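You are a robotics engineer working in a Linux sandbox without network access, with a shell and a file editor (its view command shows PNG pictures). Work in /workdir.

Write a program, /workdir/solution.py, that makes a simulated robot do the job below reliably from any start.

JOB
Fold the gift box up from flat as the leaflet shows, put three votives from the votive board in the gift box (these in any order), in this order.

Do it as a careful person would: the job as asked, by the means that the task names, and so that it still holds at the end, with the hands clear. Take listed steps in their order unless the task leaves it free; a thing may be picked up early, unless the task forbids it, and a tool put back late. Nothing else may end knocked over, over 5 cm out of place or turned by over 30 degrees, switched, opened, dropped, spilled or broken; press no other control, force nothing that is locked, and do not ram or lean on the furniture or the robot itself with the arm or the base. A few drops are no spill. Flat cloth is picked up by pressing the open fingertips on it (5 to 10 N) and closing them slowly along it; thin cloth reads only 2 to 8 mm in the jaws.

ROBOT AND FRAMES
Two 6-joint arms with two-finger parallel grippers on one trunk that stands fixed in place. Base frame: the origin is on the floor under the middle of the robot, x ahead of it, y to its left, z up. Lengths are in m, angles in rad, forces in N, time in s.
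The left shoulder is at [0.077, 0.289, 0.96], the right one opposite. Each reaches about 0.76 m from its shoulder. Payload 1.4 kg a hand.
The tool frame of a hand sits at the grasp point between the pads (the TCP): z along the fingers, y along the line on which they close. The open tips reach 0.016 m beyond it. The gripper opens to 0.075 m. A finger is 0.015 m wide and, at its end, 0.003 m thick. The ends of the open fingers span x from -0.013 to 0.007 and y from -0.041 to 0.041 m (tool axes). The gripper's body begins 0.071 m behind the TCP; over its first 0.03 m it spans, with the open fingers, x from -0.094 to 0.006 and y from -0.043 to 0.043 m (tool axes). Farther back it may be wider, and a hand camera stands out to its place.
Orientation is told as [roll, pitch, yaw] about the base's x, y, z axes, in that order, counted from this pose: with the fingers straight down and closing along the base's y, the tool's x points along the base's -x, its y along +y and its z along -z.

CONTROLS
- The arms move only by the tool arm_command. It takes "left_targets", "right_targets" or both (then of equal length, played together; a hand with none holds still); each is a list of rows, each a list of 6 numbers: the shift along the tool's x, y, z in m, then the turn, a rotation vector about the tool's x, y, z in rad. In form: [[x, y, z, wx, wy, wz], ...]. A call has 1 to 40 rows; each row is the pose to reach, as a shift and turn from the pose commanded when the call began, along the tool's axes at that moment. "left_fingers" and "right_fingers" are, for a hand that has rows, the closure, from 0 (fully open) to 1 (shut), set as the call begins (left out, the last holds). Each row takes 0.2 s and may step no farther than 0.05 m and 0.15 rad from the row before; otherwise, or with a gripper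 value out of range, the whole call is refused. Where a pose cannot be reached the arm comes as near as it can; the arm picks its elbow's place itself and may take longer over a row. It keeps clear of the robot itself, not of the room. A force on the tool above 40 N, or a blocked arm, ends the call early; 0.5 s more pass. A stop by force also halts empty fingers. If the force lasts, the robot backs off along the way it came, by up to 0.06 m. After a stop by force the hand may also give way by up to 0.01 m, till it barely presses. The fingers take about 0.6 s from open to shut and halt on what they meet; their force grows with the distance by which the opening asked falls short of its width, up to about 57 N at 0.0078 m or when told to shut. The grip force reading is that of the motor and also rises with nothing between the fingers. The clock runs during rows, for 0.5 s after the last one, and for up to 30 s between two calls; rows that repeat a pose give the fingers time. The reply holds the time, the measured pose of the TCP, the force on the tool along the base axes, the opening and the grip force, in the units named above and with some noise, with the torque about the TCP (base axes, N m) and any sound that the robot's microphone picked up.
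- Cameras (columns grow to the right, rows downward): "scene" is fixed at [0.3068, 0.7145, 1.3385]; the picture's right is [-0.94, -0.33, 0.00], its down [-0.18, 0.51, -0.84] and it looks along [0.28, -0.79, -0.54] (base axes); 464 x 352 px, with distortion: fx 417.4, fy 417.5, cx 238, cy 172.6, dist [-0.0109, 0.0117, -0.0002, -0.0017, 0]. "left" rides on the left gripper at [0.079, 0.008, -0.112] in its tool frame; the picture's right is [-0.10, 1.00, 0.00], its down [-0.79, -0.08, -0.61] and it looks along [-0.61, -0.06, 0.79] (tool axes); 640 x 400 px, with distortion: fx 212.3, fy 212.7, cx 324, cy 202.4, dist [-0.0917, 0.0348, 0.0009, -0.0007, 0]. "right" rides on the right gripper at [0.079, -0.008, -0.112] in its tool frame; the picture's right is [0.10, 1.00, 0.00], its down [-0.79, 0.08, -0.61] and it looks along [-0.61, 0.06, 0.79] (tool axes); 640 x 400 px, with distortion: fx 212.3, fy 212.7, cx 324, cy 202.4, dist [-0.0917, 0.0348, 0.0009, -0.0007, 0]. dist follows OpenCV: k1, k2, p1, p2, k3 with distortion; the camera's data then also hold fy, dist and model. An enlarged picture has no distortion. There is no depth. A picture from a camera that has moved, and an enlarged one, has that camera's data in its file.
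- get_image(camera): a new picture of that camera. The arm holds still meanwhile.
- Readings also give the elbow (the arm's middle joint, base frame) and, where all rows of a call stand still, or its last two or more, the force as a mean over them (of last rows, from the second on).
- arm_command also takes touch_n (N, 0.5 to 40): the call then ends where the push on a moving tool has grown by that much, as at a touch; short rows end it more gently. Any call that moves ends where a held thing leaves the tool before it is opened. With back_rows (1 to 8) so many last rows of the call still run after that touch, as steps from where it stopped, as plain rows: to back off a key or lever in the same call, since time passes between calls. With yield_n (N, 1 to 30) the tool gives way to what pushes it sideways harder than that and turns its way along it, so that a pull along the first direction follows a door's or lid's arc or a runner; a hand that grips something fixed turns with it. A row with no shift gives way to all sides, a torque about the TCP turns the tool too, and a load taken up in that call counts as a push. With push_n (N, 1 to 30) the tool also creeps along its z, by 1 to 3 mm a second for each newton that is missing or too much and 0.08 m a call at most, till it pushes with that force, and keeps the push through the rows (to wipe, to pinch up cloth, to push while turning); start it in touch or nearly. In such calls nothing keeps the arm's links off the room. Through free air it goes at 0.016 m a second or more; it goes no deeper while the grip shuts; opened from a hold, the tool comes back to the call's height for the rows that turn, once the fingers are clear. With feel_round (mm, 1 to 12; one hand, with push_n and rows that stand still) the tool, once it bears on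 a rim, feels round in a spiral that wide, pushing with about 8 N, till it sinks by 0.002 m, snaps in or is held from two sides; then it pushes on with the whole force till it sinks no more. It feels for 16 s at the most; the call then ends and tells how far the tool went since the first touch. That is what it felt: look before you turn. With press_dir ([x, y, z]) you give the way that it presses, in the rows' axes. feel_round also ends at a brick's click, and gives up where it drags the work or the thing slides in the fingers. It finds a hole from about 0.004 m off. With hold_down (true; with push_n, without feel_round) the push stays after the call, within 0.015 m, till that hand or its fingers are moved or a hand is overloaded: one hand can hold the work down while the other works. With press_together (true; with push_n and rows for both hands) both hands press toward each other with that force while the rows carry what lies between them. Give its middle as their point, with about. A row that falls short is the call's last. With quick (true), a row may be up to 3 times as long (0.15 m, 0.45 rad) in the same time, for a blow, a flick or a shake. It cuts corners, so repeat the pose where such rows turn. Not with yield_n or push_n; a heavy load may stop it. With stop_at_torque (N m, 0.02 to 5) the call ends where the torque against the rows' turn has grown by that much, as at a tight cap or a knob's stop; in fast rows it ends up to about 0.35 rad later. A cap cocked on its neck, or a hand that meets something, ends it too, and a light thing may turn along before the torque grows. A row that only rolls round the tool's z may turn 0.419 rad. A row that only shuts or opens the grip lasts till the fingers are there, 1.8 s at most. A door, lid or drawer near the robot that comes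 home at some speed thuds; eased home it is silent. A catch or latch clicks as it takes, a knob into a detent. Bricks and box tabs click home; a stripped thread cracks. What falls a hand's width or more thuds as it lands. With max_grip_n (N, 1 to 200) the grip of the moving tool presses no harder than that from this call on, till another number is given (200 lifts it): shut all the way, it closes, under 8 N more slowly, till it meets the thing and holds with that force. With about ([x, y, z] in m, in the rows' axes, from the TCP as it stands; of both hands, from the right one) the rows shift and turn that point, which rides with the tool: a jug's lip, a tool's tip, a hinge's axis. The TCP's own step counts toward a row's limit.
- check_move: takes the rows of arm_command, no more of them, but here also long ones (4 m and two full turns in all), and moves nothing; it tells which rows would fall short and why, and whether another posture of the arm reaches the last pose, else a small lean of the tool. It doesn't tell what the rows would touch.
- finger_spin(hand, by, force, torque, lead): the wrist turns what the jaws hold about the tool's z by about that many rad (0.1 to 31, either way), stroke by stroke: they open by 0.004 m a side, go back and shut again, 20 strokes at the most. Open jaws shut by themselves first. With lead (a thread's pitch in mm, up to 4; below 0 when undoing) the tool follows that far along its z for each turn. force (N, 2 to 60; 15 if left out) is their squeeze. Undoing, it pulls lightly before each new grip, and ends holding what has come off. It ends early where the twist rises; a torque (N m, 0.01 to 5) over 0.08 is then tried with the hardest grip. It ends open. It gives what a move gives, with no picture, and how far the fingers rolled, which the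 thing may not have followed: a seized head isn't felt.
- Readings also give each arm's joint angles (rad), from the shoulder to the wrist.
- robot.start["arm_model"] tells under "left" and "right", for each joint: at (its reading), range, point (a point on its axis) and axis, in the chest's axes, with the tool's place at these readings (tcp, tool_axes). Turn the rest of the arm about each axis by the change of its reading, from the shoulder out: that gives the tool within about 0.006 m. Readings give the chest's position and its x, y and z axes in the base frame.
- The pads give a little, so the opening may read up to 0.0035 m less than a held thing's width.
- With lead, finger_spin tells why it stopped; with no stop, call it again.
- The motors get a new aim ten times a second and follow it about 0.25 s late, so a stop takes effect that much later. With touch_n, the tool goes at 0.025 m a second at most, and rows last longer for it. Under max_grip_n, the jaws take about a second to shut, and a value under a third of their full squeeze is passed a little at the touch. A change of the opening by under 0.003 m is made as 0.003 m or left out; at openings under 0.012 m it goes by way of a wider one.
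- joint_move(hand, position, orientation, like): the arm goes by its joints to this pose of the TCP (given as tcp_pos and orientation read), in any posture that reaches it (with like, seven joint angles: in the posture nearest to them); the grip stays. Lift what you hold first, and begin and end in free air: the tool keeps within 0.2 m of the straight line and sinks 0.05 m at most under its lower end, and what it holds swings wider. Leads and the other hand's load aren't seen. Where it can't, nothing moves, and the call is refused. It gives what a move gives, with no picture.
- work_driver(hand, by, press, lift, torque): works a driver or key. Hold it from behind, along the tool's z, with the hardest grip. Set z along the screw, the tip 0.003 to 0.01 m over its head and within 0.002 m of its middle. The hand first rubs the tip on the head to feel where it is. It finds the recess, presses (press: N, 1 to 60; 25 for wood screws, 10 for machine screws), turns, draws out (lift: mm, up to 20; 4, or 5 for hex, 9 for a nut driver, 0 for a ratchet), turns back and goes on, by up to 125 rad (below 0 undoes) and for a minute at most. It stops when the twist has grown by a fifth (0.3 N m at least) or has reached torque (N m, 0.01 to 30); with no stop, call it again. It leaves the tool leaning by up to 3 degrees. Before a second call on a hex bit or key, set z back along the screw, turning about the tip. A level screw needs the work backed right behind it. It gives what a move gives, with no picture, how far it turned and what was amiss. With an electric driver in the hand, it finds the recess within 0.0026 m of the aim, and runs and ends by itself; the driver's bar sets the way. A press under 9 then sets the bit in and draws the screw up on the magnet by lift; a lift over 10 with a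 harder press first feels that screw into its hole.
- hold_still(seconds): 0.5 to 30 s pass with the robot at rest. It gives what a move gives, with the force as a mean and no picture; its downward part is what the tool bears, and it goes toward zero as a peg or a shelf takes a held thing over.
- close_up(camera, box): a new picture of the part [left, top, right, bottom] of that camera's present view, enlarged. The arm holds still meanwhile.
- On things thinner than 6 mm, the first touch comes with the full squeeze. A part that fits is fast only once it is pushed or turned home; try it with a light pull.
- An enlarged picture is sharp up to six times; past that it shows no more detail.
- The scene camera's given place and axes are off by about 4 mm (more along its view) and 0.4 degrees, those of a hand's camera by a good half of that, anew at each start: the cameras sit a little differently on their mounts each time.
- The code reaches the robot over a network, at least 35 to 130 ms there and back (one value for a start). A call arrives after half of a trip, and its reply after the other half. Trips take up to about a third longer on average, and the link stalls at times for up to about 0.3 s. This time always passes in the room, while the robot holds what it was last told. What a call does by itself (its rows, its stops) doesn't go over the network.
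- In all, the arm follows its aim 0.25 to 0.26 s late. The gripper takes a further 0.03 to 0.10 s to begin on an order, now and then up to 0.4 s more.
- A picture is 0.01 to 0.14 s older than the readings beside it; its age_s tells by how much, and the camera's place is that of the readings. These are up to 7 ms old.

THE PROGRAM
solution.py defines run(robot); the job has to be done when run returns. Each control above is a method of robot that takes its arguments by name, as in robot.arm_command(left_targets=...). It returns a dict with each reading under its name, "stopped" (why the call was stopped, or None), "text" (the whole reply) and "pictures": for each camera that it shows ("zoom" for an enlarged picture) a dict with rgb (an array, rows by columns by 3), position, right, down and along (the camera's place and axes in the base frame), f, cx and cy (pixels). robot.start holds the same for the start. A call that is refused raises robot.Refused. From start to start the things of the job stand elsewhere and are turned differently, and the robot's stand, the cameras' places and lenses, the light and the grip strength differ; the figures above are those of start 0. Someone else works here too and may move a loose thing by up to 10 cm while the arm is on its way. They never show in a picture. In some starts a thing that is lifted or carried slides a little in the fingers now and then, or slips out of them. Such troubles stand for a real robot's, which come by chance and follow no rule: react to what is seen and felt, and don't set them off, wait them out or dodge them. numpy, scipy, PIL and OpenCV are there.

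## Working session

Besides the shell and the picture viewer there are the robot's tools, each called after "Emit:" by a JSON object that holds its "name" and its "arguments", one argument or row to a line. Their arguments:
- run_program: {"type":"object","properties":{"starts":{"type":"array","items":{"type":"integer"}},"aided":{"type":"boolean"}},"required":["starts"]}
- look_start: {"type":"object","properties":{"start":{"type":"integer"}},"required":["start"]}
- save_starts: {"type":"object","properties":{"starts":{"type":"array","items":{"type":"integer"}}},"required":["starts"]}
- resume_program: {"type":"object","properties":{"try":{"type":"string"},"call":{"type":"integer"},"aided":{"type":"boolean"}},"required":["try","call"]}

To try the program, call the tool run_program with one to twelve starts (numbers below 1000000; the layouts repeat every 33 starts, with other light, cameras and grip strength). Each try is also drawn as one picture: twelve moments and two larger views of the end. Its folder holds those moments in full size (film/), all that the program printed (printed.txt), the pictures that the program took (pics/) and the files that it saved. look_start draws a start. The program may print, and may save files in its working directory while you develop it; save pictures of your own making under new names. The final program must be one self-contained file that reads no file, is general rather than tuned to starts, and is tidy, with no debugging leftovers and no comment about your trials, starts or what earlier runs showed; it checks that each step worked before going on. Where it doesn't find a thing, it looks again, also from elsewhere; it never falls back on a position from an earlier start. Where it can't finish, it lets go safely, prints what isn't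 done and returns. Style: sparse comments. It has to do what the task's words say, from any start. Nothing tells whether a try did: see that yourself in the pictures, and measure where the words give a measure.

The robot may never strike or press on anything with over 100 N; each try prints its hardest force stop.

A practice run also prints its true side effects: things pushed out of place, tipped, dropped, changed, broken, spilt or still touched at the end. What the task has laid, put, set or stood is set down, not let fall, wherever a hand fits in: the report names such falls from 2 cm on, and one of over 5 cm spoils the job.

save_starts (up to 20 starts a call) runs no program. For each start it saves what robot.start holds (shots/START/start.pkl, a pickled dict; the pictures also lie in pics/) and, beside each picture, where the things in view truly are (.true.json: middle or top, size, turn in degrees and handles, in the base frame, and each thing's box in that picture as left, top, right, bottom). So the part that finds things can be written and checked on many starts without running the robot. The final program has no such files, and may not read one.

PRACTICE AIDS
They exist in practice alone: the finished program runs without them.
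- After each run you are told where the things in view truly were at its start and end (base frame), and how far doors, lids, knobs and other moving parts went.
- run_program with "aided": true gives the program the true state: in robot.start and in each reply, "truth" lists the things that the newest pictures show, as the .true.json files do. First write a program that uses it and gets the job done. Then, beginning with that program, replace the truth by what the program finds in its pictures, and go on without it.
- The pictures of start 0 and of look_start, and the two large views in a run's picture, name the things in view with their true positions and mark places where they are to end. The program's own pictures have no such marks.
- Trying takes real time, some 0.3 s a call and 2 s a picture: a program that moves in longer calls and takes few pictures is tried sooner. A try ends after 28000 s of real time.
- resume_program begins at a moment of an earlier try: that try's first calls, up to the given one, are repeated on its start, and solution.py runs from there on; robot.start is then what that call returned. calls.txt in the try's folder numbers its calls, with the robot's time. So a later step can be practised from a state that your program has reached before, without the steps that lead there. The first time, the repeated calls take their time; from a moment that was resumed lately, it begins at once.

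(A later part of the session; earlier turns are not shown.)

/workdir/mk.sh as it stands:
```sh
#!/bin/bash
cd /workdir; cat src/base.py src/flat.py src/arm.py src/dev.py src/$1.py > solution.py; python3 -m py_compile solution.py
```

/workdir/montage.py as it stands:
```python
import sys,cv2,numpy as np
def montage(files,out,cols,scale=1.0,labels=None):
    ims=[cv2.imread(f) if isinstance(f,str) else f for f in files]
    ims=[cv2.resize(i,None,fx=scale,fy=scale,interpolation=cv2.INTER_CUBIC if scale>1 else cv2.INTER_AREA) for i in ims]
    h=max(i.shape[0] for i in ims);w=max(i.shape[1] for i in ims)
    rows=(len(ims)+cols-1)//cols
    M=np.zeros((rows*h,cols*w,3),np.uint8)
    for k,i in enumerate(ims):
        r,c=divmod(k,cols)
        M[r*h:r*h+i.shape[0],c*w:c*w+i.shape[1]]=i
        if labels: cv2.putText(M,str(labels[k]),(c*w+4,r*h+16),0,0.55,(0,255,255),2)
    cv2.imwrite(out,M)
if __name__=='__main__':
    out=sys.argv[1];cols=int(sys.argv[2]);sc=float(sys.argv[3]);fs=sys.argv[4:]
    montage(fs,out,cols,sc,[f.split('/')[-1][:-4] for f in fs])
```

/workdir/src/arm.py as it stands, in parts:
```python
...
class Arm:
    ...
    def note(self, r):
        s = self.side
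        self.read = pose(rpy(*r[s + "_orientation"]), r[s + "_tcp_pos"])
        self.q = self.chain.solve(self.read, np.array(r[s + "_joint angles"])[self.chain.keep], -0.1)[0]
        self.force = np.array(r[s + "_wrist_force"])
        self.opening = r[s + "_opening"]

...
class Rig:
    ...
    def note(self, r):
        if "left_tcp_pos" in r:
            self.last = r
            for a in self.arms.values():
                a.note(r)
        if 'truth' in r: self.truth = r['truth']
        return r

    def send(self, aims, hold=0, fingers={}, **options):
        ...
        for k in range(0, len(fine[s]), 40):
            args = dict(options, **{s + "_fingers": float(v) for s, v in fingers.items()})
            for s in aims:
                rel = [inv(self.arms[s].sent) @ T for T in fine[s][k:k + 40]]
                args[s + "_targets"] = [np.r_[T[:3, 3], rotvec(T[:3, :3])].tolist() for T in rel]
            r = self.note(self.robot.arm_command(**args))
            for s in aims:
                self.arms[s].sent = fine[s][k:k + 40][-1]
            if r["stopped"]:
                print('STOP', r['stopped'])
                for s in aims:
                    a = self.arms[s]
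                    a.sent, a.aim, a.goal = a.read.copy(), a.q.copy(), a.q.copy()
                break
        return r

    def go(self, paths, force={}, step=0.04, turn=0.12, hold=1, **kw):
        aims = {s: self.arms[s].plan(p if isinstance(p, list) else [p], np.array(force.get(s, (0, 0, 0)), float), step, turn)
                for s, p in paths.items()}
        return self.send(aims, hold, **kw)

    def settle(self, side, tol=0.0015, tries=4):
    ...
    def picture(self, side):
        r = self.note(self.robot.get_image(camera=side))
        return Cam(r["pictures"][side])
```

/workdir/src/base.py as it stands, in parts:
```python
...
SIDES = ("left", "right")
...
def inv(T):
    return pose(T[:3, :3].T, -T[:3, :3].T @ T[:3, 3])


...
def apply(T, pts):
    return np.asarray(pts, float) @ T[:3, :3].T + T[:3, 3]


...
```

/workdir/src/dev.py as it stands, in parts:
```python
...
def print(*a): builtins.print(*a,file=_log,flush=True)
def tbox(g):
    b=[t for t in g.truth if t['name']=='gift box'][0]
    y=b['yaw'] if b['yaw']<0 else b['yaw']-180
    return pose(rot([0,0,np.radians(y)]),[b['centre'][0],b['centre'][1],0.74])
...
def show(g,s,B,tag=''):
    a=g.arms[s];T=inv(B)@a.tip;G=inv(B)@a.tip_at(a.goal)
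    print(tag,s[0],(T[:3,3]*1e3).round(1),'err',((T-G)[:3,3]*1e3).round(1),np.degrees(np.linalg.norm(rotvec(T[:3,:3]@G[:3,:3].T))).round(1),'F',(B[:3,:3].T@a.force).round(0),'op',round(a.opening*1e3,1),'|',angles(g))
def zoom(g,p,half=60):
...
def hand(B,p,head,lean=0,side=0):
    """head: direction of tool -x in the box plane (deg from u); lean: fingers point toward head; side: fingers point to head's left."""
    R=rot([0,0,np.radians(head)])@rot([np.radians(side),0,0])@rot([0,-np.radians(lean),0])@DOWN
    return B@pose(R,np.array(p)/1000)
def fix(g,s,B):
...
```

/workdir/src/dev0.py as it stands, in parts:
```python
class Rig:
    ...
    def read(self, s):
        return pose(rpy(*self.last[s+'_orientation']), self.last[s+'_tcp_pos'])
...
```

```bash
cd /workdir; cat > last.sh <<'E'
#!/bin/bash
# last.sh [pattern] [cols] [scale]
cd /workdir; d=$(ls -d runs/* | tail -1); echo $d; cat $d/log.txt; fs=$(ls $d/pics/*${1:-zoom}.png 2>/dev/null | tail -${4:-16}); [ -n "$fs" ] && python3 montage.py v/a.png ${2:-4} ${3:-0.8} $fs
E
chmod +x last.sh; ./last.sh
```

```text
runs/007_start23
fix left 181 0.1 [-6.3 -2.6 -3.1] [-1.5  2.1 -2.8  3.9 -1.7 -0.3]
fix right 167 0.11 [-2.1  2.6  1.2] [ 0.9  0.  -0.3 -0.4  2.4  0.5]
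hover l [-60.4  -5.1  12.4] err [-0.4 -5.1 -7.6] 1.1 F [-0. -0.  0.] op 0.0 |  box [0.432, 0.019, 0.741] -105 t0
settled l [-60.2   0.3  20.7] err [-0.2  0.3  0.7] 0.4 F [ 0.  1. -2.] op 0.0 |  box [0.432, 0.019, 0.741] -105 t0
fix left 171 0.13 [-4.5 -0.1  0.1] [-2.2  2.1 -2.8  4.4 -2.1 -0.7]
hover r [  53.3 -124.7   17. ] err [ 3.3 -2.7 -3. ] 1.1 F [-0.  1.  1.] op 0.0 |  box [0.432, 0.019, 0.741] -105 t0
settled r [  50.4 -121.1   19.7] err [ 0.4  0.9 -0.3] 0.5 F [ 0.  0. -1.] op 0.0 |  box [0.432, 0.019, 0.741] -105 t0
fix right 106 0.12 [-0.5  2.5 -9.8] [ 1.3  1.3  0.8 -3.4  3.8 -0.4]
press0 l [-60.7  -1.1   4.5] err [-0.7 -1.   1.5] 0.5 F [-1. -1.  3.] op 0.0 |  box [0.432, 0.019, 0.741] -105 t0
press4 l [-61.   -1.4   3.1] err [-1.  -1.4  0.1] 0.7 F [-1. -0.  7.] op 0.0 |  box [0.432, 0.019, 0.741] -105 t0
press8 l [-61.3  -2.    2.1] err [-1.3 -2.  -0.9] 0.9 F [-2. -1. 12.] op 0.0 |  box [0.432, 0.019, 0.741] -105 t0
down r [  54.3 -127.5   -2.9] err [ 4.3 -7.5 -2.9] 1.6 F [ 0. -2.  4.] op 0.0 |  box [0.432, 0.019, 0.741] -105 t0
down r [  54.6 -127.6   -3.3] err [ 4.6 -7.6 -3.3] 1.7 F [ 2. -2.  6.] op 0.0 |  box [0.432, 0.019, 0.741] -105 t0
in r [  54.2 -126.6   -3.6] err [  4.2 -11.6  -3.6] 2.6 F [ 4. -7.  9.] op 0.0 |  box [0.432, 0.019, 0.741] -105 t0
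in r [  54.3 -126.3   -3.7] err [  4.3 -15.3  -3.7] 3.1 F [ 4. -8. 10.] op 0.0 |  box [0.432, 0.019, 0.741] -105 t0
push r [  54.7 -125.5   -3.6] err [  4.6 -14.5  -3.6] 3.1 F [  3. -10.  10.] op 0.0 |  box [0.432, 0.019, 0.741] -105 t0
push r [  54.6 -125.3   -3.5] err [  4.6 -14.3  -3.5] 3.2 F [ 3. -8.  9.] op 0.0 |  box [0.432, 0.019, 0.741] -105 t0
a5 r [  53.5 -111.1    7.7] err [3.5 2.2 2.9] 1.9 F [-0. -0. -2.] op 0.0 |  box [0.432, 0.019, 0.741] -105 t0
a10 r [  50.9 -108.9   13. ] err [0.8 3.8 3.5] 2.1 F [ 0. -0. -2.] op 0.0 |  box [0.432, 0.019, 0.741] -105 t0
a20 r [  51.  -100.5   21.5] err [1.  9.7 2.7] 2.2 F [ 0. -0. -2.] op 0.0 |  box [0.432, 0.019, 0.741] -105 t0
a30 r [ 50.9 -95.6  22.9] err [0.9 1.9 0.4] 0.2 F [ 0.  0. -2.] op 0.0 |  box [0.432, 0.019, 0.741] -105 t0
a45 r [ 50.7 -88.4  30.9] err [ 0.6  1.9 -0.9] 0.2 F [-0. -1. -2.] op 0.0 |  box [0.432, 0.019, 0.741] -105 t0
a60 r [ 50.8 -79.   38.8] err [ 0.8  2.  -0.1] 0.2 F [ 0. -1. -1.] op 0.0 |  box [0.432, 0.019, 0.741] -105 t0
a75 r [ 50.1 -67.6  43.4] err [ 0.   2.6 -0.1] 0.2 F [-1. -0. -1.] op 0.0 |  box [0.432, 0.019, 0.741] -105 t0
a90 r [ 52.5 -57.   43.5] err [ 2.5  1.5 -1.5] 0.4 F [ 2. -0.  0.] op 0.0 |  box [0.432, 0.019, 0.741] -105 t0
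a105 r [ 51.2 -45.   42.5] err [ 1.2  1.9 -1. ] 0.2 F [ 2. -2.  1.] op 0.0 |  box [0.432, 0.019, 0.741] -105 t0
a120 r [ 52.6 -34.7  37.2] err [ 2.5  1.3 -1.7] 0.4 F [ 1. -0.  0.] op 0.0 |  box [0.432, 0.019, 0.741] -105 t0
released r [  50.6 -120.9   50.3] err [ 0.5 -1.   0.3] 0.4 F [-2.  1. -1.] op 0.0 |  box [0.432, 0.019, 0.741] -105 t0
10s r [  51.5 -121.1   50.4] err [ 1.4 -1.1  0.4] 0.3 F [-2.  1. -2.] op 0.0 |  box [0.432, 0.019, 0.741] -105 t0
```

View /workdir/v/a.png

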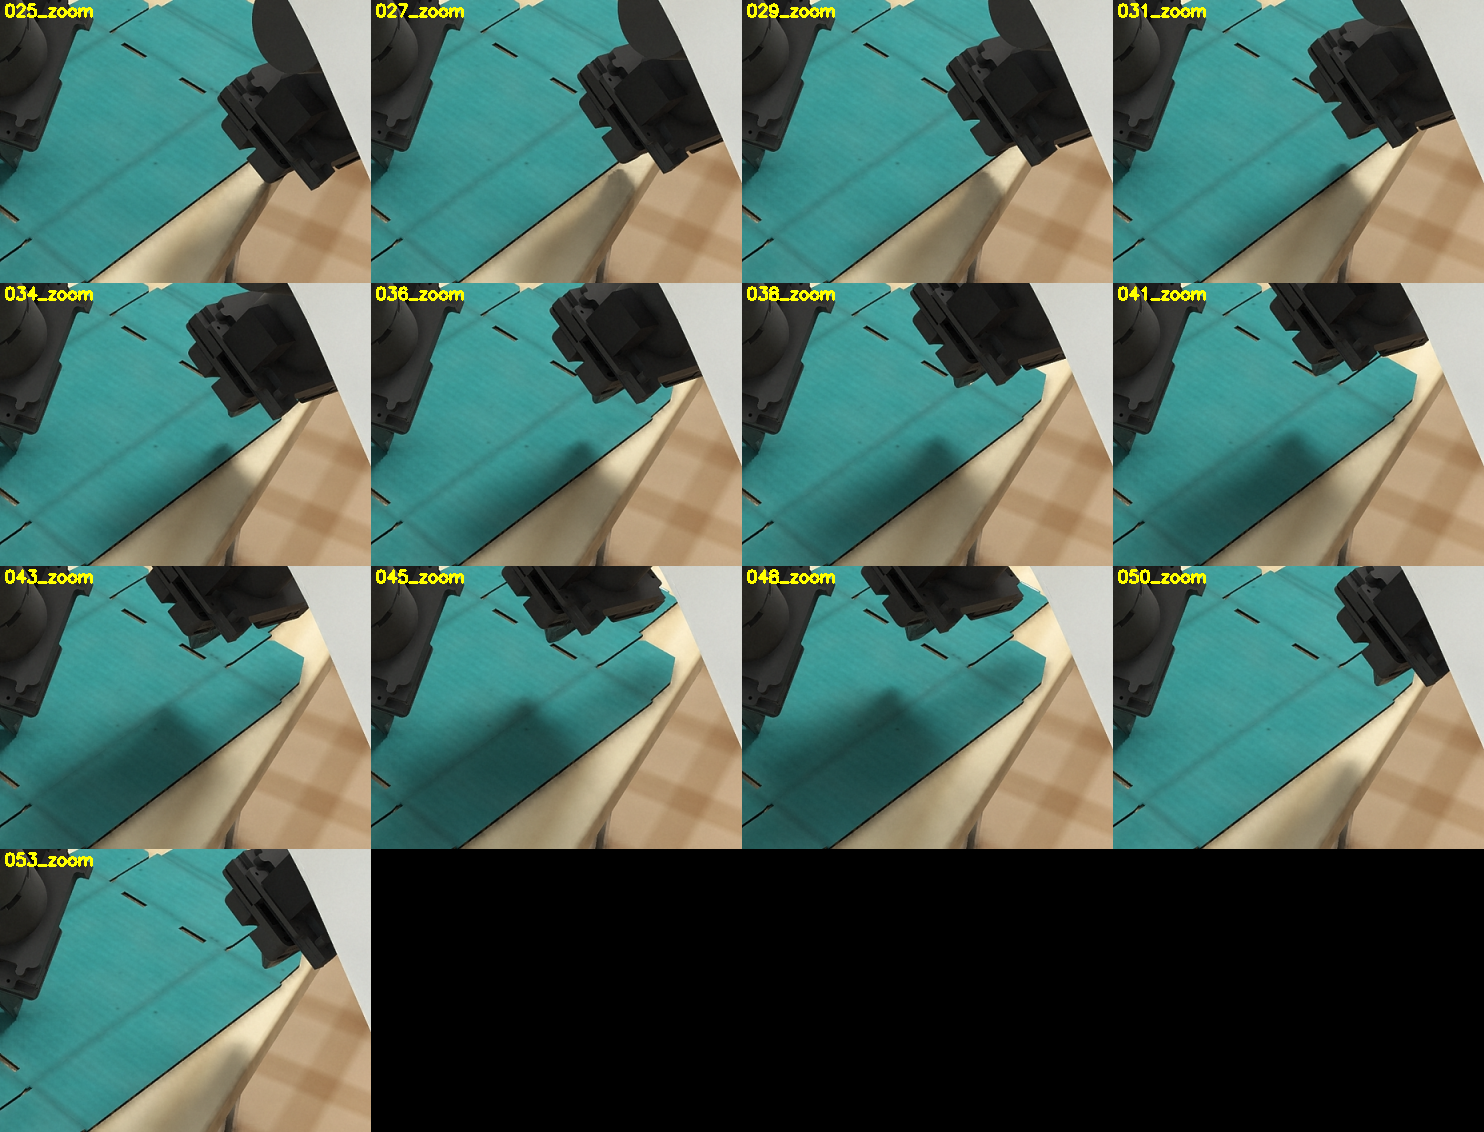

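```bash
cd /workdir; cat >> src/dev.py <<'E'
def tip_in(g,s,B): return (inv(B)@g.arms[s].tip)[:3,3]*1e3
E
cat > src/e4.py <<'E'
def run(robot):
    g=Rig(robot);B=tbox(g)
    L,R='left','right'
    g.go({L:hand(B,(-70,0,90),20,35),R:hand(B,(70,-40,90),160,20)},fingers={L:1,R:1})
    for s in SIDES: fix(g,s,B)
    O=(170,10,-25)
    g.go({L:hand(B,(-60,0,20),20,35),R:hand(B,(20,-120,20),*O)})
    g.settle(R)
    g.go({L:hand(B,(-60,0,3),20,35)},force={L:(0,0,-8)},step=0.005)
    g.go({R:hand(B,(20,-120,0),*O)},step=0.005);show(g,R,B,'down')
    z=tip_in(g,R,B)[2]
    V=B[:3,1]
    g.go({R:hand(B,(20,-120,z+0.5),*O)});show(g,R,B,'up')
    for v in (-116,-112,-108,-104,-100,-96):
        g.go({R:hand(B,(20,v,z+0.5),*O)},step=0.003);show(g,R,B,'in')
    g.picture(R)
    for a in (3,6,10,15,20,30,45,60,75,90,105,120):
        r=42
        t=np.radians(a)
        g.go({R:hand(B,(20,-56.5-r*np.cos(t),z+(53 if a<40 else 45)*np.sin(t)),*O)},step=0.003)
        g.picture(R);show(g,R,B,f'a{a}')
    g.go({R:[hand(B,(20,-100,50),*O),hand(B,(20,-120,50),*O)]},step=0.01)
    g.picture(R);show(g,R,B,'released')
    g.note(robot.hold_still(seconds=10));zoom(g,apply(B,[0.03,-.09,.02]));show(g,R,B,'10s')
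E
./mk.sh e4
```

```text
(no output)
```

Emit:
{"name": "run_program", "arguments": {
  "starts": [23],
  "aided": true
}}

```text
start 23: the program ran to its end; ended at 48 s after 43 calls; force stops 0; side effects: fair box is still touched; picture: runs/008_start23/film.png
truly, at the start (base frame, m): gift box middle [0.432, 0.019, 0.741], turned -105.0 degrees; votive middle [0.434, -0.258, 0.769], turned -85.0 degrees; gift box inside top [0.436, 0.018, 0.743], turned -105.0 degrees; votive middle [0.521, -0.251, 0.769], turned -85.0 degrees; votive middle [0.347, -0.266, 0.769], turned -85.0 degrees; gift box front wall middle [0.352, 0.041, 0.741], turned to -0.0 degrees (shut 90.0, open 0.0); gift box right inner wall middle [0.383, -0.164, 0.741], turned to -0.0 degrees (shut 90.0, open 0.0); gift box right wall top middle [0.391, -0.135, 0.741], turned to -0.0 degrees (shut 90.0, open 0.0); votive board middle [0.434, -0.258, 0.743], turned -85.0 degrees; gift box right front ear middle [0.321, -0.08, 0.741], turned to -0.0 degrees (shut 90.0, open 0.0); gift box right outer wall middle [0.399, -0.107, 0.741], turned to 0.0 degrees (shut 90.0, open 0.0); gift box left front ear middle [0.386, 0.161, 0.741], turned to -0.0 degrees (shut 90.0, open 0.0); gift box right back ear middle [0.479, -0.123, 0.741], turned to 0.0 degrees (shut 90.0, open 0.0); gift box left outer wall middle [0.466, 0.144, 0.741], turned to 0.0 degrees (shut 90.0, open 0.0); gift box back wall middle [0.513, -0.003, 0.741], turned to -0.0 degrees (shut 90.0, open 0.0); gift box left wall top middle [0.474, 0.173, 0.741], turned to -0.0 degrees (shut 90.0, open 0.0)
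truly, at the end (base frame, m): gift box middle [0.433, 0.019, 0.741], turned -105.0 degrees; votive middle [0.434, -0.258, 0.769], turned -85.0 degrees; gift box inside top [0.437, 0.018, 0.743], turned -105.0 degrees; votive middle [0.521, -0.251, 0.769], turned -85.0 degrees; votive middle [0.347, -0.266, 0.769], turned -85.0 degrees; gift box left outer wall middle [0.466, 0.144, 0.742], turned to 0.0 degrees (shut 90.0, open 0.0); gift box left front ear middle [0.386, 0.16, 0.742], turned to 0.0 degrees (shut 90.0, open 0.0); gift box left wall top middle [0.474, 0.173, 0.742], turned to -0.0 degrees (shut 90.0, open 0.0); gift box front wall middle [0.353, 0.04, 0.742], turned to 0.0 degrees (shut 90.0, open 0.0); gift box left back ear middle [0.544, 0.118, 0.742], turned to 0.0 degrees (shut 90.0, open 0.0); gift box left inner wall middle [0.481, 0.202, 0.742], turned to -0.0 degrees (shut 90.0, open 0.0); gift box back wall middle [0.514, -0.003, 0.742], turned to 0.0 degrees (shut 90.0, open 0.0); gift box right front ear middle [0.323, -0.081, 0.742], turned to 0.0 degrees (shut 90.0, open 0.0); gift box right outer wall middle [0.4, -0.107, 0.741], turned to -0.0 degrees (shut 90.0, open 0.0); gift box right back ear middle [0.481, -0.123, 0.742], turned to 0.0 degrees (shut 90.0, open 0.0); gift box right wall top middle [0.393, -0.136, 0.741], turned to 0.0 degrees (shut 90.0, open 0.0)
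truly, parts that move: gift box front wall turns from 90 (shut) to 0 (open) degrees: -0 at the start, -0 to -0 on the way, 0 at the end; gift box right inner wall turns from 90 (shut) to 0 (open) degrees: -0 at the start, -0 to -0 on the way, -0 at the end; gift box right wall top turns from 90 (shut) to 0 (open) degrees: -0 at the start, -0 to -0 on the way, 0 at the end; gift box right front ear turns from 90 (shut) to 0 (open) degrees: -0 at the start, -0 to -0 on the way, 0 at the end; gift box right outer wall turns from 90 (shut) to 0 (open) degrees: 0 at the start, 0 to 0 on the way, -0 at the end; gift box left front ear turns from 90 (shut) to 0 (open) degrees: -0 at the start, -0 to -0 on the way, 0 at the end; gift box right back ear turns from 90 (shut) to 0 (open) degrees: 0 at the start, 0 to 0 on the way, 0 at the end; gift box left outer wall turns from 90 (shut) to 0 (open) degrees: 0 at the start, 0 to 0 on the way, 0 at the end
```

```bash
cd /workdir; ./last.sh right 4 0.7 12 | sed 's/box .0.432, 0.019, 0.741. -105 t0//'
```

```text
runs/008_start23
fix left 184 0.11 [-6.4 -2.5 -3. ] [-1.5  2.2 -2.9  4.1 -1.7 -0.3]
fix right 172 0.11 [-2.1  2.4  1.1] [ 0.9 -0.  -0.2 -0.4  2.4  0.5]
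down r [  23.1 -119.9    4.6] err [3.1 0.1 4.5] 0.7 F [ 0. -2.  6.] op 0.0 |  
up r [  22.8 -119.3    5.8] err [2.8 0.7 0.7] 0.7 F [-2. -0.  0.] op 0.0 |  
in r [  21.6 -112.1    6.5] err [1.6 4.  1.4] 0.7 F [ 0. -0. -2.] op 0.0 |  
in r [  21.  -109.5    6.7] err [1.  2.5 1.7] 0.7 F [ 0. -0. -0.] op 0.0 |  
in r [  20.4 -109.2    6.4] err [ 0.4 -1.2  1.4] 0.3 F [ 1. -2. -1.] op 0.0 |  
in r [  20.  -109.     6.1] err [-0.  -5.   1.1] 0.4 F [-0. -2. -1.] op 0.0 |  box [0.433, 0.019, 0.741] -105 t0
in r [  19.9 -109.     4.7] err [-0.1 -9.  -0.4] 1.6 F [ 3. -4.  5.] op 0.0 |  box [0.433, 0.019, 0.741] -105 t0
in r [  20.  -108.8    4.5] err [ -0.  -12.8  -0.5] 2.3 F [ 4. -5.  4.] op 0.0 |  box [0.433, 0.019, 0.741] -105 t0
a3 r [  19.6 -109.1    5.7] err [ -0.4 -10.7  -1.6] 2.3 F [ 1. -2. -1.] op 0.0 |  box [0.433, 0.019, 0.741] -105 t0
a6 r [  19.4 -109.     6. ] err [ -0.6 -10.8  -4.1] 2.3 F [ 1. -0. -0.] op 0.0 |  box [0.433, 0.019, 0.741] -105 t0
a10 r [  18.6 -108.1    8.2] err [ -1.4 -10.2  -5.6] 2.0 F [-0.  0. -1.] op 0.0 |  box [0.433, 0.019, 0.741] -105 t0
a15 r [  17.9 -107.4   13.9] err [ -2.1 -10.4  -4.3] 1.9 F [-0. -1. -2.] op 0.0 |  box [0.433, 0.019, 0.741] -105 t0
a20 r [ 20.6 -99.2  20.1] err [ 0.6 -3.2 -2.6] 1.5 F [-0. -0. -1.] op 0.0 |  box [0.433, 0.019, 0.741] -105 t0
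a30 r [ 20.8 -96.4  26.7] err [ 0.8 -3.5 -4.3] 1.4 F [ 0.  0. -1.] op 0.0 |  box [0.433, 0.019, 0.741] -105 t0
a45 r [ 20.7 -90.8  31.1] err [ 0.7 -4.6 -5.3] 1.3 F [-0. -0. -1.] op 0.0 |  box [0.433, 0.019, 0.741] -105 t0
a60 r [ 20.7 -90.7  31.3] err [  0.7 -13.2 -12.2] 1.3 F [-0.  1. -2.] op 0.0 |  box [0.433, 0.019, 0.741] -105 t0
a75 r [ 20.6 -90.6  31.5] err [  0.6 -23.2 -16.5] 1.2 F [ 0. -0. -1.] op 0.0 |  box [0.433, 0.019, 0.741] -105 t0
a90 r [ 20.4 -90.3  31.7] err [  0.4 -33.8 -17.9] 1.2 F [-0.  1. -1.] op 0.0 |  box [0.433, 0.019, 0.741] -105 t0
a105 r [ 20.3 -90.1  31.8] err [  0.2 -44.5 -16.2] 1.2 F [-1. -0. -2.] op 0.0 |  box [0.433, 0.019, 0.741] -105 t0
a120 r [ 20.1 -90.1  32. ] err [  0.1 -54.6 -11.5] 1.2 F [-0.  0. -1.] op 0.0 |  box [0.433, 0.019, 0.741] -105 t0
released r [  19.  -174.    57.2] err [ -1.1 -54.1   7.1] 0.7 F [-2.  1. -1.] op 0.0 |  box [0.433, 0.019, 0.741] -105 t0
10s r [  19.7 -174.2   57.7] err [ -0.4 -54.3   7.7] 0.7 F [-2.  0. -1.] op 0.0 |  box [0.433, 0.019, 0.741] -105 t0
```

View /workdir/v/a.png

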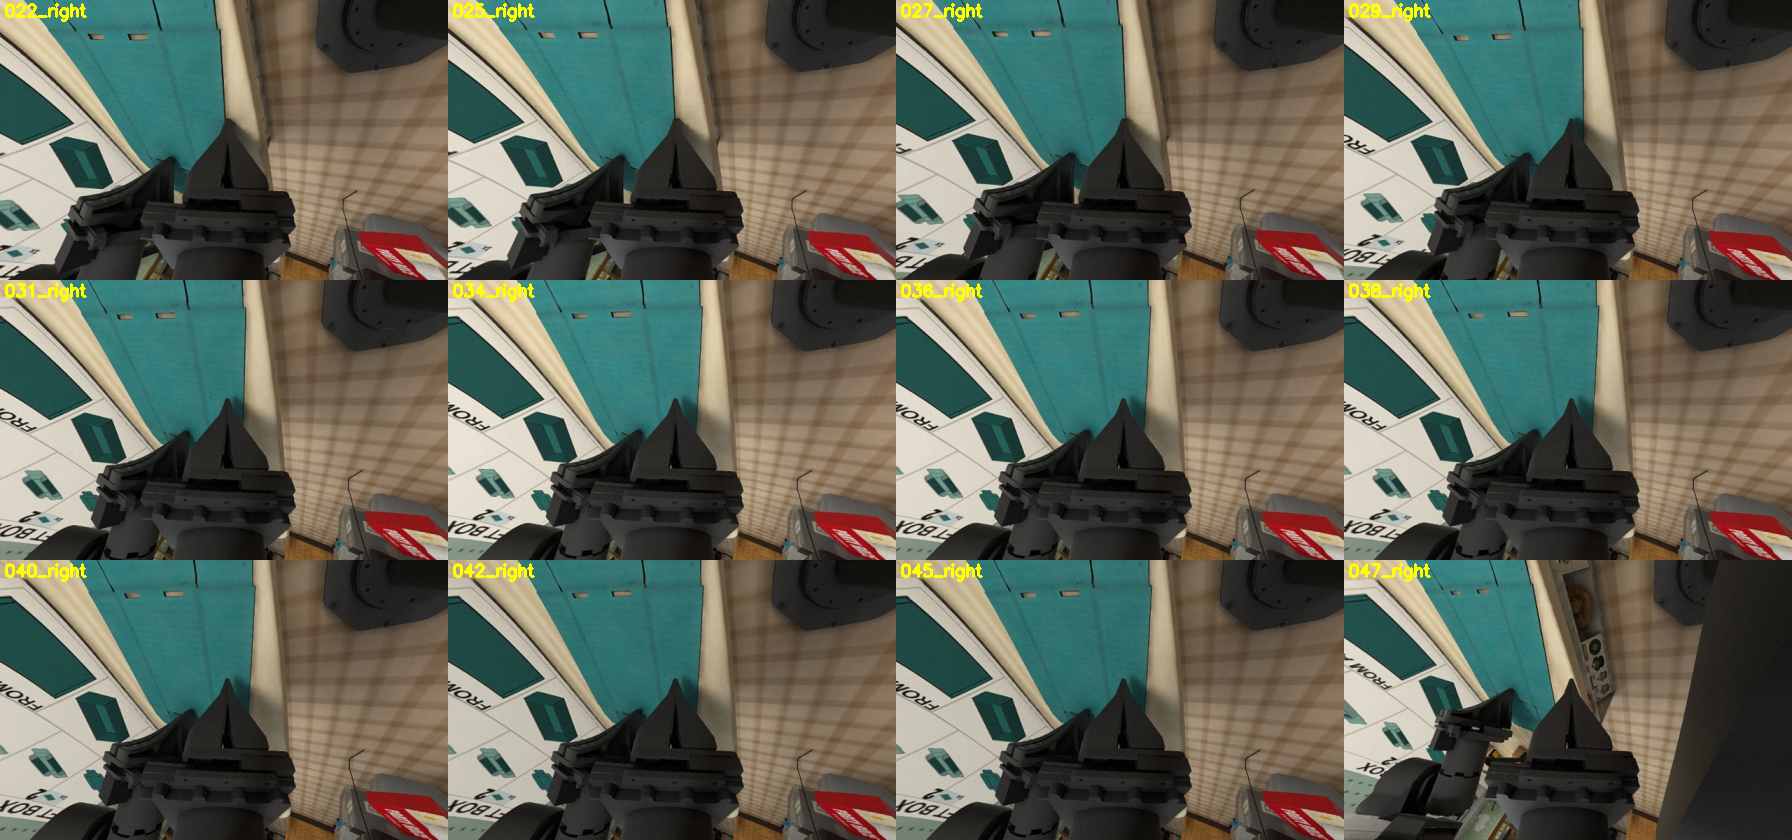

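```bash
cd /workdir; python3 - <<'E'
s=open('src/arm.py').read()
s=s.replace("""            if r["stopped"]:
""","""            for line in r['text'].split('\\n'):
                if not line.startswith(('left_','right_','time','chest')) and 'joints allow' not in line: print('  TEXT',line[:300])
            if r["stopped"]:
""")
open('src/arm.py','w').write(s)
E
cat > src/e4.py <<'E'
def run(robot):
    g=Rig(robot);B=tbox(g)
    L,R='left','right'
    g.go({L:hand(B,(-70,0,90),20,35),R:hand(B,(70,-40,90),160,20)},fingers={L:1,R:1})
    for s in SIDES: fix(g,s,B)
    O=(175,30,-25);u=40
    g.go({L:hand(B,(-60,0,20),10,45),R:hand(B,(u,-120,20),*O)})
    g.settle(R)
    g.go({L:hand(B,(-60,0,3),10,45)},force={L:(0,0,-10)},step=0.005)
    g.go({R:hand(B,(u,-120,0),*O)},step=0.005);show(g,R,B,'down')
    z=tip_in(g,R,B)[2]
    V=B[:3,1]
    g.go({R:hand(B,(u,-120,z+0.5),*O)});show(g,R,B,'up')
    for v in (-116,-112,-108):
        g.go({R:hand(B,(u,v,z+0.5),*O)},step=0.003);show(g,R,B,'in')
    g.go({R:hand(B,(u,v,z+0.5),*O)},force={R:V*4});show(g,R,B,'in')
    g.picture(R)
    for a in (3,6,10,15,20,30,45,60,75,90,105,120):
        r=51 if a<25 else 45
        t=np.radians(a)
        g.go({R:hand(B,(u,-56.5-r*np.cos(t),z+(53 if a<40 else 45)*np.sin(t)),*O)},step=0.003,force={R:V*(4 if a<25 else 1)})
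        g.picture(R);show(g,R,B,f'a{a}')
    g.go({R:[hand(B,(u,-100,50),*O),hand(B,(u,-120,50),*O)]},step=0.01)
    g.picture(R);show(g,R,B,'released')
    g.note(robot.hold_still(seconds=10));zoom(g,apply(B,[0.03,-.09,.02]));show(g,R,B,'10s')
E
./mk.sh e4
```

```text
(no output)
```

Emit:
{"name": "run_program", "arguments": {
  "starts": [23],
  "aided": true
}}

```text
start 23: the program ran to its end; ended at 51 s after 43 calls; force stops 0; side effects: fair box is still touched; picture: runs/009_start23/film.png
truly, at the start (base frame, m): gift box middle [0.432, 0.019, 0.741], turned -105.0 degrees; votive middle [0.434, -0.258, 0.769], turned -85.0 degrees; gift box inside top [0.436, 0.018, 0.743], turned -105.0 degrees; votive middle [0.521, -0.251, 0.769], turned -85.0 degrees; votive middle [0.347, -0.266, 0.769], turned -85.0 degrees; gift box front wall middle [0.352, 0.041, 0.741], turned to -0.0 degrees (shut 90.0, open 0.0); gift box right inner wall middle [0.383, -0.164, 0.741], turned to -0.0 degrees (shut 90.0, open 0.0); gift box right wall top middle [0.391, -0.135, 0.741], turned to -0.0 degrees (shut 90.0, open 0.0); votive board middle [0.434, -0.258, 0.743], turned -85.0 degrees; gift box right front ear middle [0.321, -0.08, 0.741], turned to -0.0 degrees (shut 90.0, open 0.0); gift box right outer wall middle [0.399, -0.107, 0.741], turned to 0.0 degrees (shut 90.0, open 0.0); gift box left front ear middle [0.386, 0.161, 0.741], turned to -0.0 degrees (shut 90.0, open 0.0); gift box right back ear middle [0.479, -0.123, 0.741], turned to 0.0 degrees (shut 90.0, open 0.0); gift box left outer wall middle [0.466, 0.144, 0.741], turned to 0.0 degrees (shut 90.0, open 0.0); gift box back wall middle [0.513, -0.003, 0.741],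 turned to -0.0 degrees (shut 90.0, open 0.0); gift box left wall top middle [0.474, 0.173, 0.741], turned to -0.0 degrees (shut 90.0, open 0.0)
truly, at the end (base frame, m): gift box middle [0.438, 0.018, 0.741], turned -102.0 degrees; gift box inside top [0.442, 0.017, 0.743], turned -102.0 degrees; votive middle [0.521, -0.251, 0.769], turned -85.0 degrees; votive middle [0.347, -0.266, 0.769], turned -85.0 degrees; gift box left outer wall middle [0.465, 0.145, 0.742], turned to 0.0 degrees (shut 90.0, open 0.0); gift box left wall top middle [0.472, 0.174, 0.742], turned to -0.0 degrees (shut 90.0, open 0.0); gift box front wall middle [0.357, 0.035, 0.741], turned to -0.0 degrees (shut 90.0, open 0.0); gift box left front ear middle [0.384, 0.157, 0.742], turned to 0.0 degrees (shut 90.0, open 0.0); gift box left back ear middle [0.544, 0.123, 0.742], turned to 0.0 degrees (shut 90.0, open 0.0); gift box right front ear middle [0.333, -0.087, 0.742], turned to 0.0 degrees (shut 90.0, open 0.0); gift box back wall middle [0.52, 0.001, 0.742], turned to 0.0 degrees (shut 90.0, open 0.0); gift box left inner wall middle [0.478, 0.203, 0.742], turned to -0.0 degrees (shut 90.0, open 0.0); gift box right outer wall middle [0.411, -0.109, 0.742], turned to 0.0 degrees (shut 90.0, open 0.0); gift box right wall top middle [0.405, -0.138, 0.742], turned to 0.0 degrees (shut 90.0, open 0.0); gift box right inner wall middle [0.399, -0.167, 0.742], turned to 0.0 degrees (shut 90.0, open 0.0); gift box right back ear middle [0.493, -0.121, 0.742], turned to 0.0 degrees (shut 90.0, open 0.0)
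truly, parts that move: gift box front wall turns from 90 (shut) to 0 (open) degrees: -0 at the start, -0 to -0 on the way, -0 at the end; gift box right inner wall turns from 90 (shut) to 0 (open) degrees: -0 at the start, -0 to -0 on the way, 0 at the end; gift box right wall top turns from 90 (shut) to 0 (open) degrees: -0 at the start, -0 to -0 on the way, 0 at the end; gift box right front ear turns from 90 (shut) to 0 (open) degrees: -0 at the start, -0 to -0 on the way, 0 at the end; gift box right outer wall turns from 90 (shut) to 0 (open) degrees: 0 at the start, 0 to 0 on the way, 0 at the end; gift box left front ear turns from 90 (shut) to 0 (open) degrees: -0 at the start, -0 to -0 on the way, 0 at the end; gift box right back ear turns from 90 (shut) to 0 (open) degrees: 0 at the start, 0 to 0 on the way, 0 at the end; gift box left outer wall turns from 90 (shut) to 0 (open) degrees: 0 at the start, 0 to 0 on the way, 0 at the end
```

```bash
cd /workdir; ./last.sh right 4 0.6 12 | sed 's/box .0.43., 0.019, 0.741. -105 t0//'
```

```text
runs/009_start23
fix left 181 0.11 [-6.3 -2.4 -3.1] [-1.5  2.1 -2.9  4.  -1.7 -0.3]
fix right 172 0.11 [-2.   2.5  1. ] [ 0.9 -0.  -0.1 -0.5  2.4  0.5]
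down r [  44.4 -121.5    5. ] err [ 4.4 -1.5  5. ] 1.1 F [ 5. -6. 14.] op 0.0 |  
up r [  44.4 -121.2    6.1] err [ 4.4 -1.2  0.5] 1.0 F [ 1. -2.  2.] op 0.0 |  
in r [  44.6 -121.1    5.4] err [ 4.6 -5.1 -0.2] 1.3 F [ 6. -6. 10.] op 0.0 |  
in r [  44.5 -120.8    5.3] err [ 4.5 -8.8 -0.3] 1.9 F [ 6. -8. 12.] op 0.0 |  
in r [  44.7 -120.5    5. ] err [  4.7 -12.5  -0.5] 2.2 F [  6. -10.  15.] op 0.0 |  
in r [  44.1 -103.8    5.9] err [4.1 4.2 0.3] 1.2 F [ 2. -4.  4.] op 0.0 |  box [0.436, 0.018, 0.741] -103 t0
a3 r [ 43.7 -92.9  13.2] err [ 3.7 14.5  5.3] 2.2 F [-1. -0. -2.] op 0.0 |  box [0.438, 0.018, 0.741] -102 t0
a6 r [ 42.8 -90.7  16.3] err [ 2.8 16.6  5.7] 2.7 F [ 0.  1. -1.] op 0.0 |  box [0.438, 0.018, 0.741] -102 t0
a10 r [ 40.2 -89.8  21.7] err [ 0.2 16.9  7.4] 3.0 F [-1. -0. -1.] op 0.0 |  box [0.438, 0.018, 0.741] -102 t0
a15 r [ 38.8 -88.9  26.8] err [-1.2 16.8  8.1] 3.3 F [-0.  1. -2.] op 0.0 |  box [0.438, 0.018, 0.741] -102 t0
a20 r [ 38.6 -88.4  31.9] err [-1.4 16.   8.7] 3.3 F [ 0. -0. -2.] op 0.0 |  box [0.438, 0.018, 0.741] -102 t0
a30 r [ 40.2 -90.1  33.2] err [0.2 5.3 1.7] 1.0 F [-1. -1. -2.] op 0.0 |  box [0.438, 0.018, 0.741] -102 t0
a45 r [ 39.5 -82.9  39.2] err [-0.5  5.4  2.3] 0.9 F [ 0. -1. -0.] op 0.0 |  box [0.438, 0.018, 0.741] -102 t0
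a60 r [ 40.2 -74.8  47. ] err [0.2 4.2 2.9] 0.9 F [-1. -1. -2.] op 0.0 |  box [0.438, 0.018, 0.741] -102 t0
a75 r [ 40.5 -63.2  50.1] err [0.5 5.  1.6] 0.7 F [-0.  0. -2.] op 0.0 |  box [0.438, 0.018, 0.741] -102 t0
a90 r [ 41.1 -51.5  50.6] err [1.1 5.  0.5] 0.8 F [ 2. -1.  1.] op 0.0 |  box [0.438, 0.018, 0.741] -102 t0
a105 r [ 41.4 -40.   47.7] err [ 1.4  4.9 -0.9] 0.6 F [ 1. -2.  1.] op 0.0 |  box [0.438, 0.018, 0.741] -102 t0
a120 r [ 42.5 -29.5  44. ] err [2.5 4.5 0. ] 0.6 F [ 2. -1.  1.] op 0.0 |  box [0.438, 0.018, 0.741] -102 t0
released r [  39.9 -120.6   50.7] err [-0.2 -0.6  0.7] 0.4 F [-2.  0. -1.] op 0.0 |  box [0.438, 0.018, 0.741] -102 t0
10s r [  41.  -121.    50.6] err [ 0.9 -1.1  0.6] 0.3 F [-2.  1. -1.] op 0.0 |  box [0.438, 0.018, 0.741] -102 t0
```

View /workdir/v/a.png

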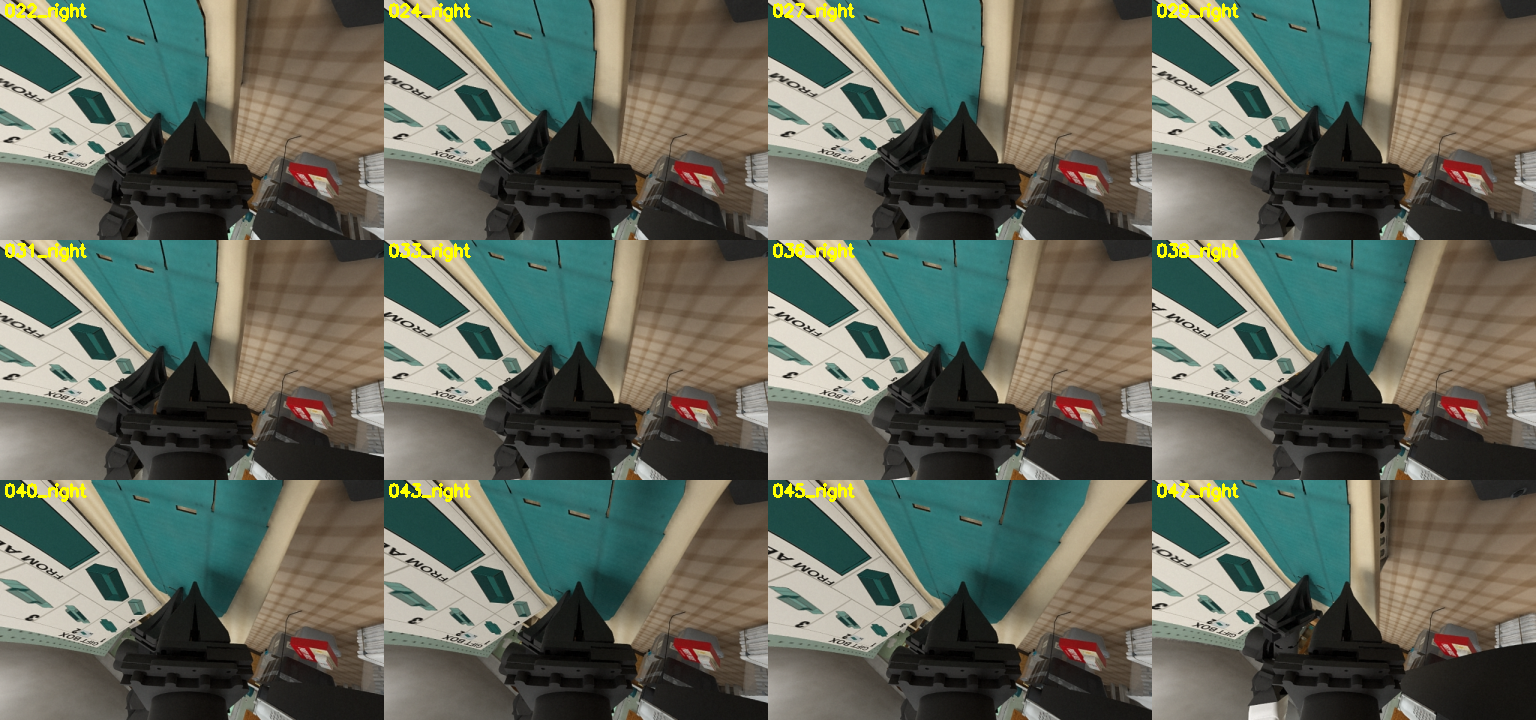

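```bash
cd /workdir; cat > src/e5.py <<'E'
def pinch_pose(B,u,vB,zB,w,roll,head=0,lean=10):
    # finger B's inner tip corner at (u,vB,zB); finger A is w toward -v, raised by roll
    t=np.radians(roll)
    return hand(B,(u,vB-w/2*np.cos(t),zB+w/2*np.sin(t)),head,lean,-roll if head==0 else roll)
def run(robot):
    g=Rig(robot);B=tbox(g)
    L,R='left','right'
    g.go({L:hand(B,(-70,-30,90),10,15),R:hand(B,(170,-70,70),180,35)},fingers={L:0,R:1})
    for s in SIDES: fix(g,s,B)
    u=-20;vB=-39
    g.go({L:pinch_pose(B,u,vB,20,75,-2.5)});g.settle(L);show(g,L,B,'hover')
    g.go({L:pinch_pose(B,u,vB,5,75,-2.5)},step=0.005);show(g,L,B,'down')
    g.go({L:pinch_pose(B,u,vB,4,75,-2.5)},force={L:(0,0,-5)});show(g,L,B,'press');g.picture(R);g.picture(L)
    z=tip_in(g,L,B)[2]+1.5
    for w in (70,66):
        g.go({L:pinch_pose(B,u,vB,z,75,-2.5)},force={L:(0,0,-5)},fingers={L:1-w/75},hold=3);g.picture(R);show(g,L,B,'close')
    g.picture(L)
    for roll,w in ((3,66),(8,66),(15,62),(25,62),(35,58),(45,54)):
        g.go({L:pinch_pose(B,u,vB-4,z,w,roll)},force={L:(0,0,-6)},fingers={L:1-w/75},turn=0.03);g.picture(R);show(g,L,B,f'roll{roll}')
    g.go({L:pinch_pose(B,u,vB-4,z,w,roll)},fingers={L:0},hold=3);g.picture(R);show(g,L,B,'open')
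    g.go({L:pinch_pose(B,u,vB-4,z+60,w,roll)});g.picture(R);show(g,L,B,'away')
    g.note(robot.hold_still(seconds=10));g.picture(R);show(g,L,B,'10s')
E
./mk.sh e5
```

```text
(no output)
```

Emit:
{"name": "run_program", "arguments": {
  "starts": [23],
  "aided": true
}}

```text
start 23: the program ran to its end; ended at 44 s after 33 calls; force stops 0; side effects: none; picture: runs/010_start23/film.png
truly, at the start (base frame, m): gift box middle [0.432, 0.019, 0.741], turned -105.0 degrees; votive middle [0.434, -0.258, 0.769], turned -85.0 degrees; gift box inside top [0.436, 0.018, 0.743], turned -105.0 degrees; votive middle [0.521, -0.251, 0.769], turned -85.0 degrees; votive middle [0.347, -0.266, 0.769], turned -85.0 degrees; gift box front wall middle [0.352, 0.041, 0.741], turned to -0.0 degrees (shut 90.0, open 0.0); gift box right inner wall middle [0.383, -0.164, 0.741], turned to -0.0 degrees (shut 90.0, open 0.0); gift box right wall top middle [0.391, -0.135, 0.741], turned to -0.0 degrees (shut 90.0, open 0.0); votive board middle [0.434, -0.258, 0.743], turned -85.0 degrees; gift box right front ear middle [0.321, -0.08, 0.741], turned to -0.0 degrees (shut 90.0, open 0.0); gift box right outer wall middle [0.399, -0.107, 0.741], turned to 0.0 degrees (shut 90.0, open 0.0); gift box left front ear middle [0.386, 0.161, 0.741], turned to -0.0 degrees (shut 90.0, open 0.0); gift box right back ear middle [0.479, -0.123, 0.741], turned to 0.0 degrees (shut 90.0, open 0.0); gift box left outer wall middle [0.466, 0.144, 0.741], turned to 0.0 degrees (shut 90.0, open 0.0); gift box back wall middle [0.513, -0.003, 0.741], turned to -0.0 degrees (shut 90.0, open 0.0); gift box left wall top middle [0.474, 0.173, 0.741], turned to -0.0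 degrees (shut 90.0, open 0.0)
truly, at the end (base frame, m): gift box middle [0.484, -0.01, 0.741], turned -114.0 degrees; votive middle [0.435, -0.271, 0.769], turned -88.0 degrees; gift box inside top [0.488, -0.012, 0.743], turned -114.0 degrees; votive middle [0.522, -0.267, 0.769], turned -88.0 degrees; gift box right front ear middle [0.359, -0.091, 0.742], turned to 0.2 degrees (shut 90.0, open 0.0); gift box back wall middle [0.56, -0.044, 0.742], turned to 0.1 degrees (shut 90.0, open 0.0); gift box right inner wall middle [0.407, -0.183, 0.742], turned to 0.2 degrees (shut 90.0, open 0.0); gift box front wall middle [0.408, 0.024, 0.742], turned to 0.1 degrees (shut 90.0, open 0.0); gift box right wall top middle [0.419, -0.156, 0.742], turned to 0.2 degrees (shut 90.0, open 0.0); gift box right outer wall middle [0.431, -0.129, 0.742], turned to 0.0 degrees (shut 90.0, open 0.0); gift box left outer wall middle [0.537, 0.109, 0.742], turned to 0.1 degrees (shut 90.0, open 0.0); gift box right back ear middle [0.508, -0.157, 0.742], turned to 0.1 degrees (shut 90.0, open 0.0); gift box left back ear middle [0.609, 0.071, 0.742], turned to 0.3 degrees (shut 90.0, open 0.0); gift box left front ear middle [0.46, 0.137, 0.742], turned to 0.2 degrees (shut 90.0, open 0.0); gift box left wall top middle [0.549, 0.136, 0.742], turned to -0.0 degrees (shut 90.0, open 0.0); votive board middle [0.436, -0.272, 0.743], turned -88.0 degrees
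truly, parts that move: gift box front wall turns from 90 (shut) to 0 (open) degrees: -0 at the start, -0 to 0.1 on the way, 0.1 at the end; gift box right inner wall turns from 90 (shut) to 0 (open) degrees: -0 at the start, -0 to 0.2 on the way, 0.2 at the end; gift box right wall top turns from 90 (shut) to 0 (open) degrees: -0 at the start, -0 to 0.2 on the way, 0.2 at the end; gift box right front ear turns from 90 (shut) to 0 (open) degrees: -0 at the start, -0 to 0.2 on the way, 0.2 at the end; gift box right outer wall turns from 90 (shut) to 0 (open) degrees: 0 at the start, 0 to 0.1 on the way, 0 at the end; gift box left front ear turns from 90 (shut) to 0 (open) degrees: -0 at the start, -0 to 0.2 on the way, 0.2 at the end; gift box right back ear turns from 90 (shut) to 0 (open) degrees: 0 at the start, 0 to 0.1 on the way, 0.1 at the end; gift box left outer wall turns from 90 (shut) to 0 (open) degrees: 0 at the start, 0 to 0.1 on the way, 0.1 at the end
```

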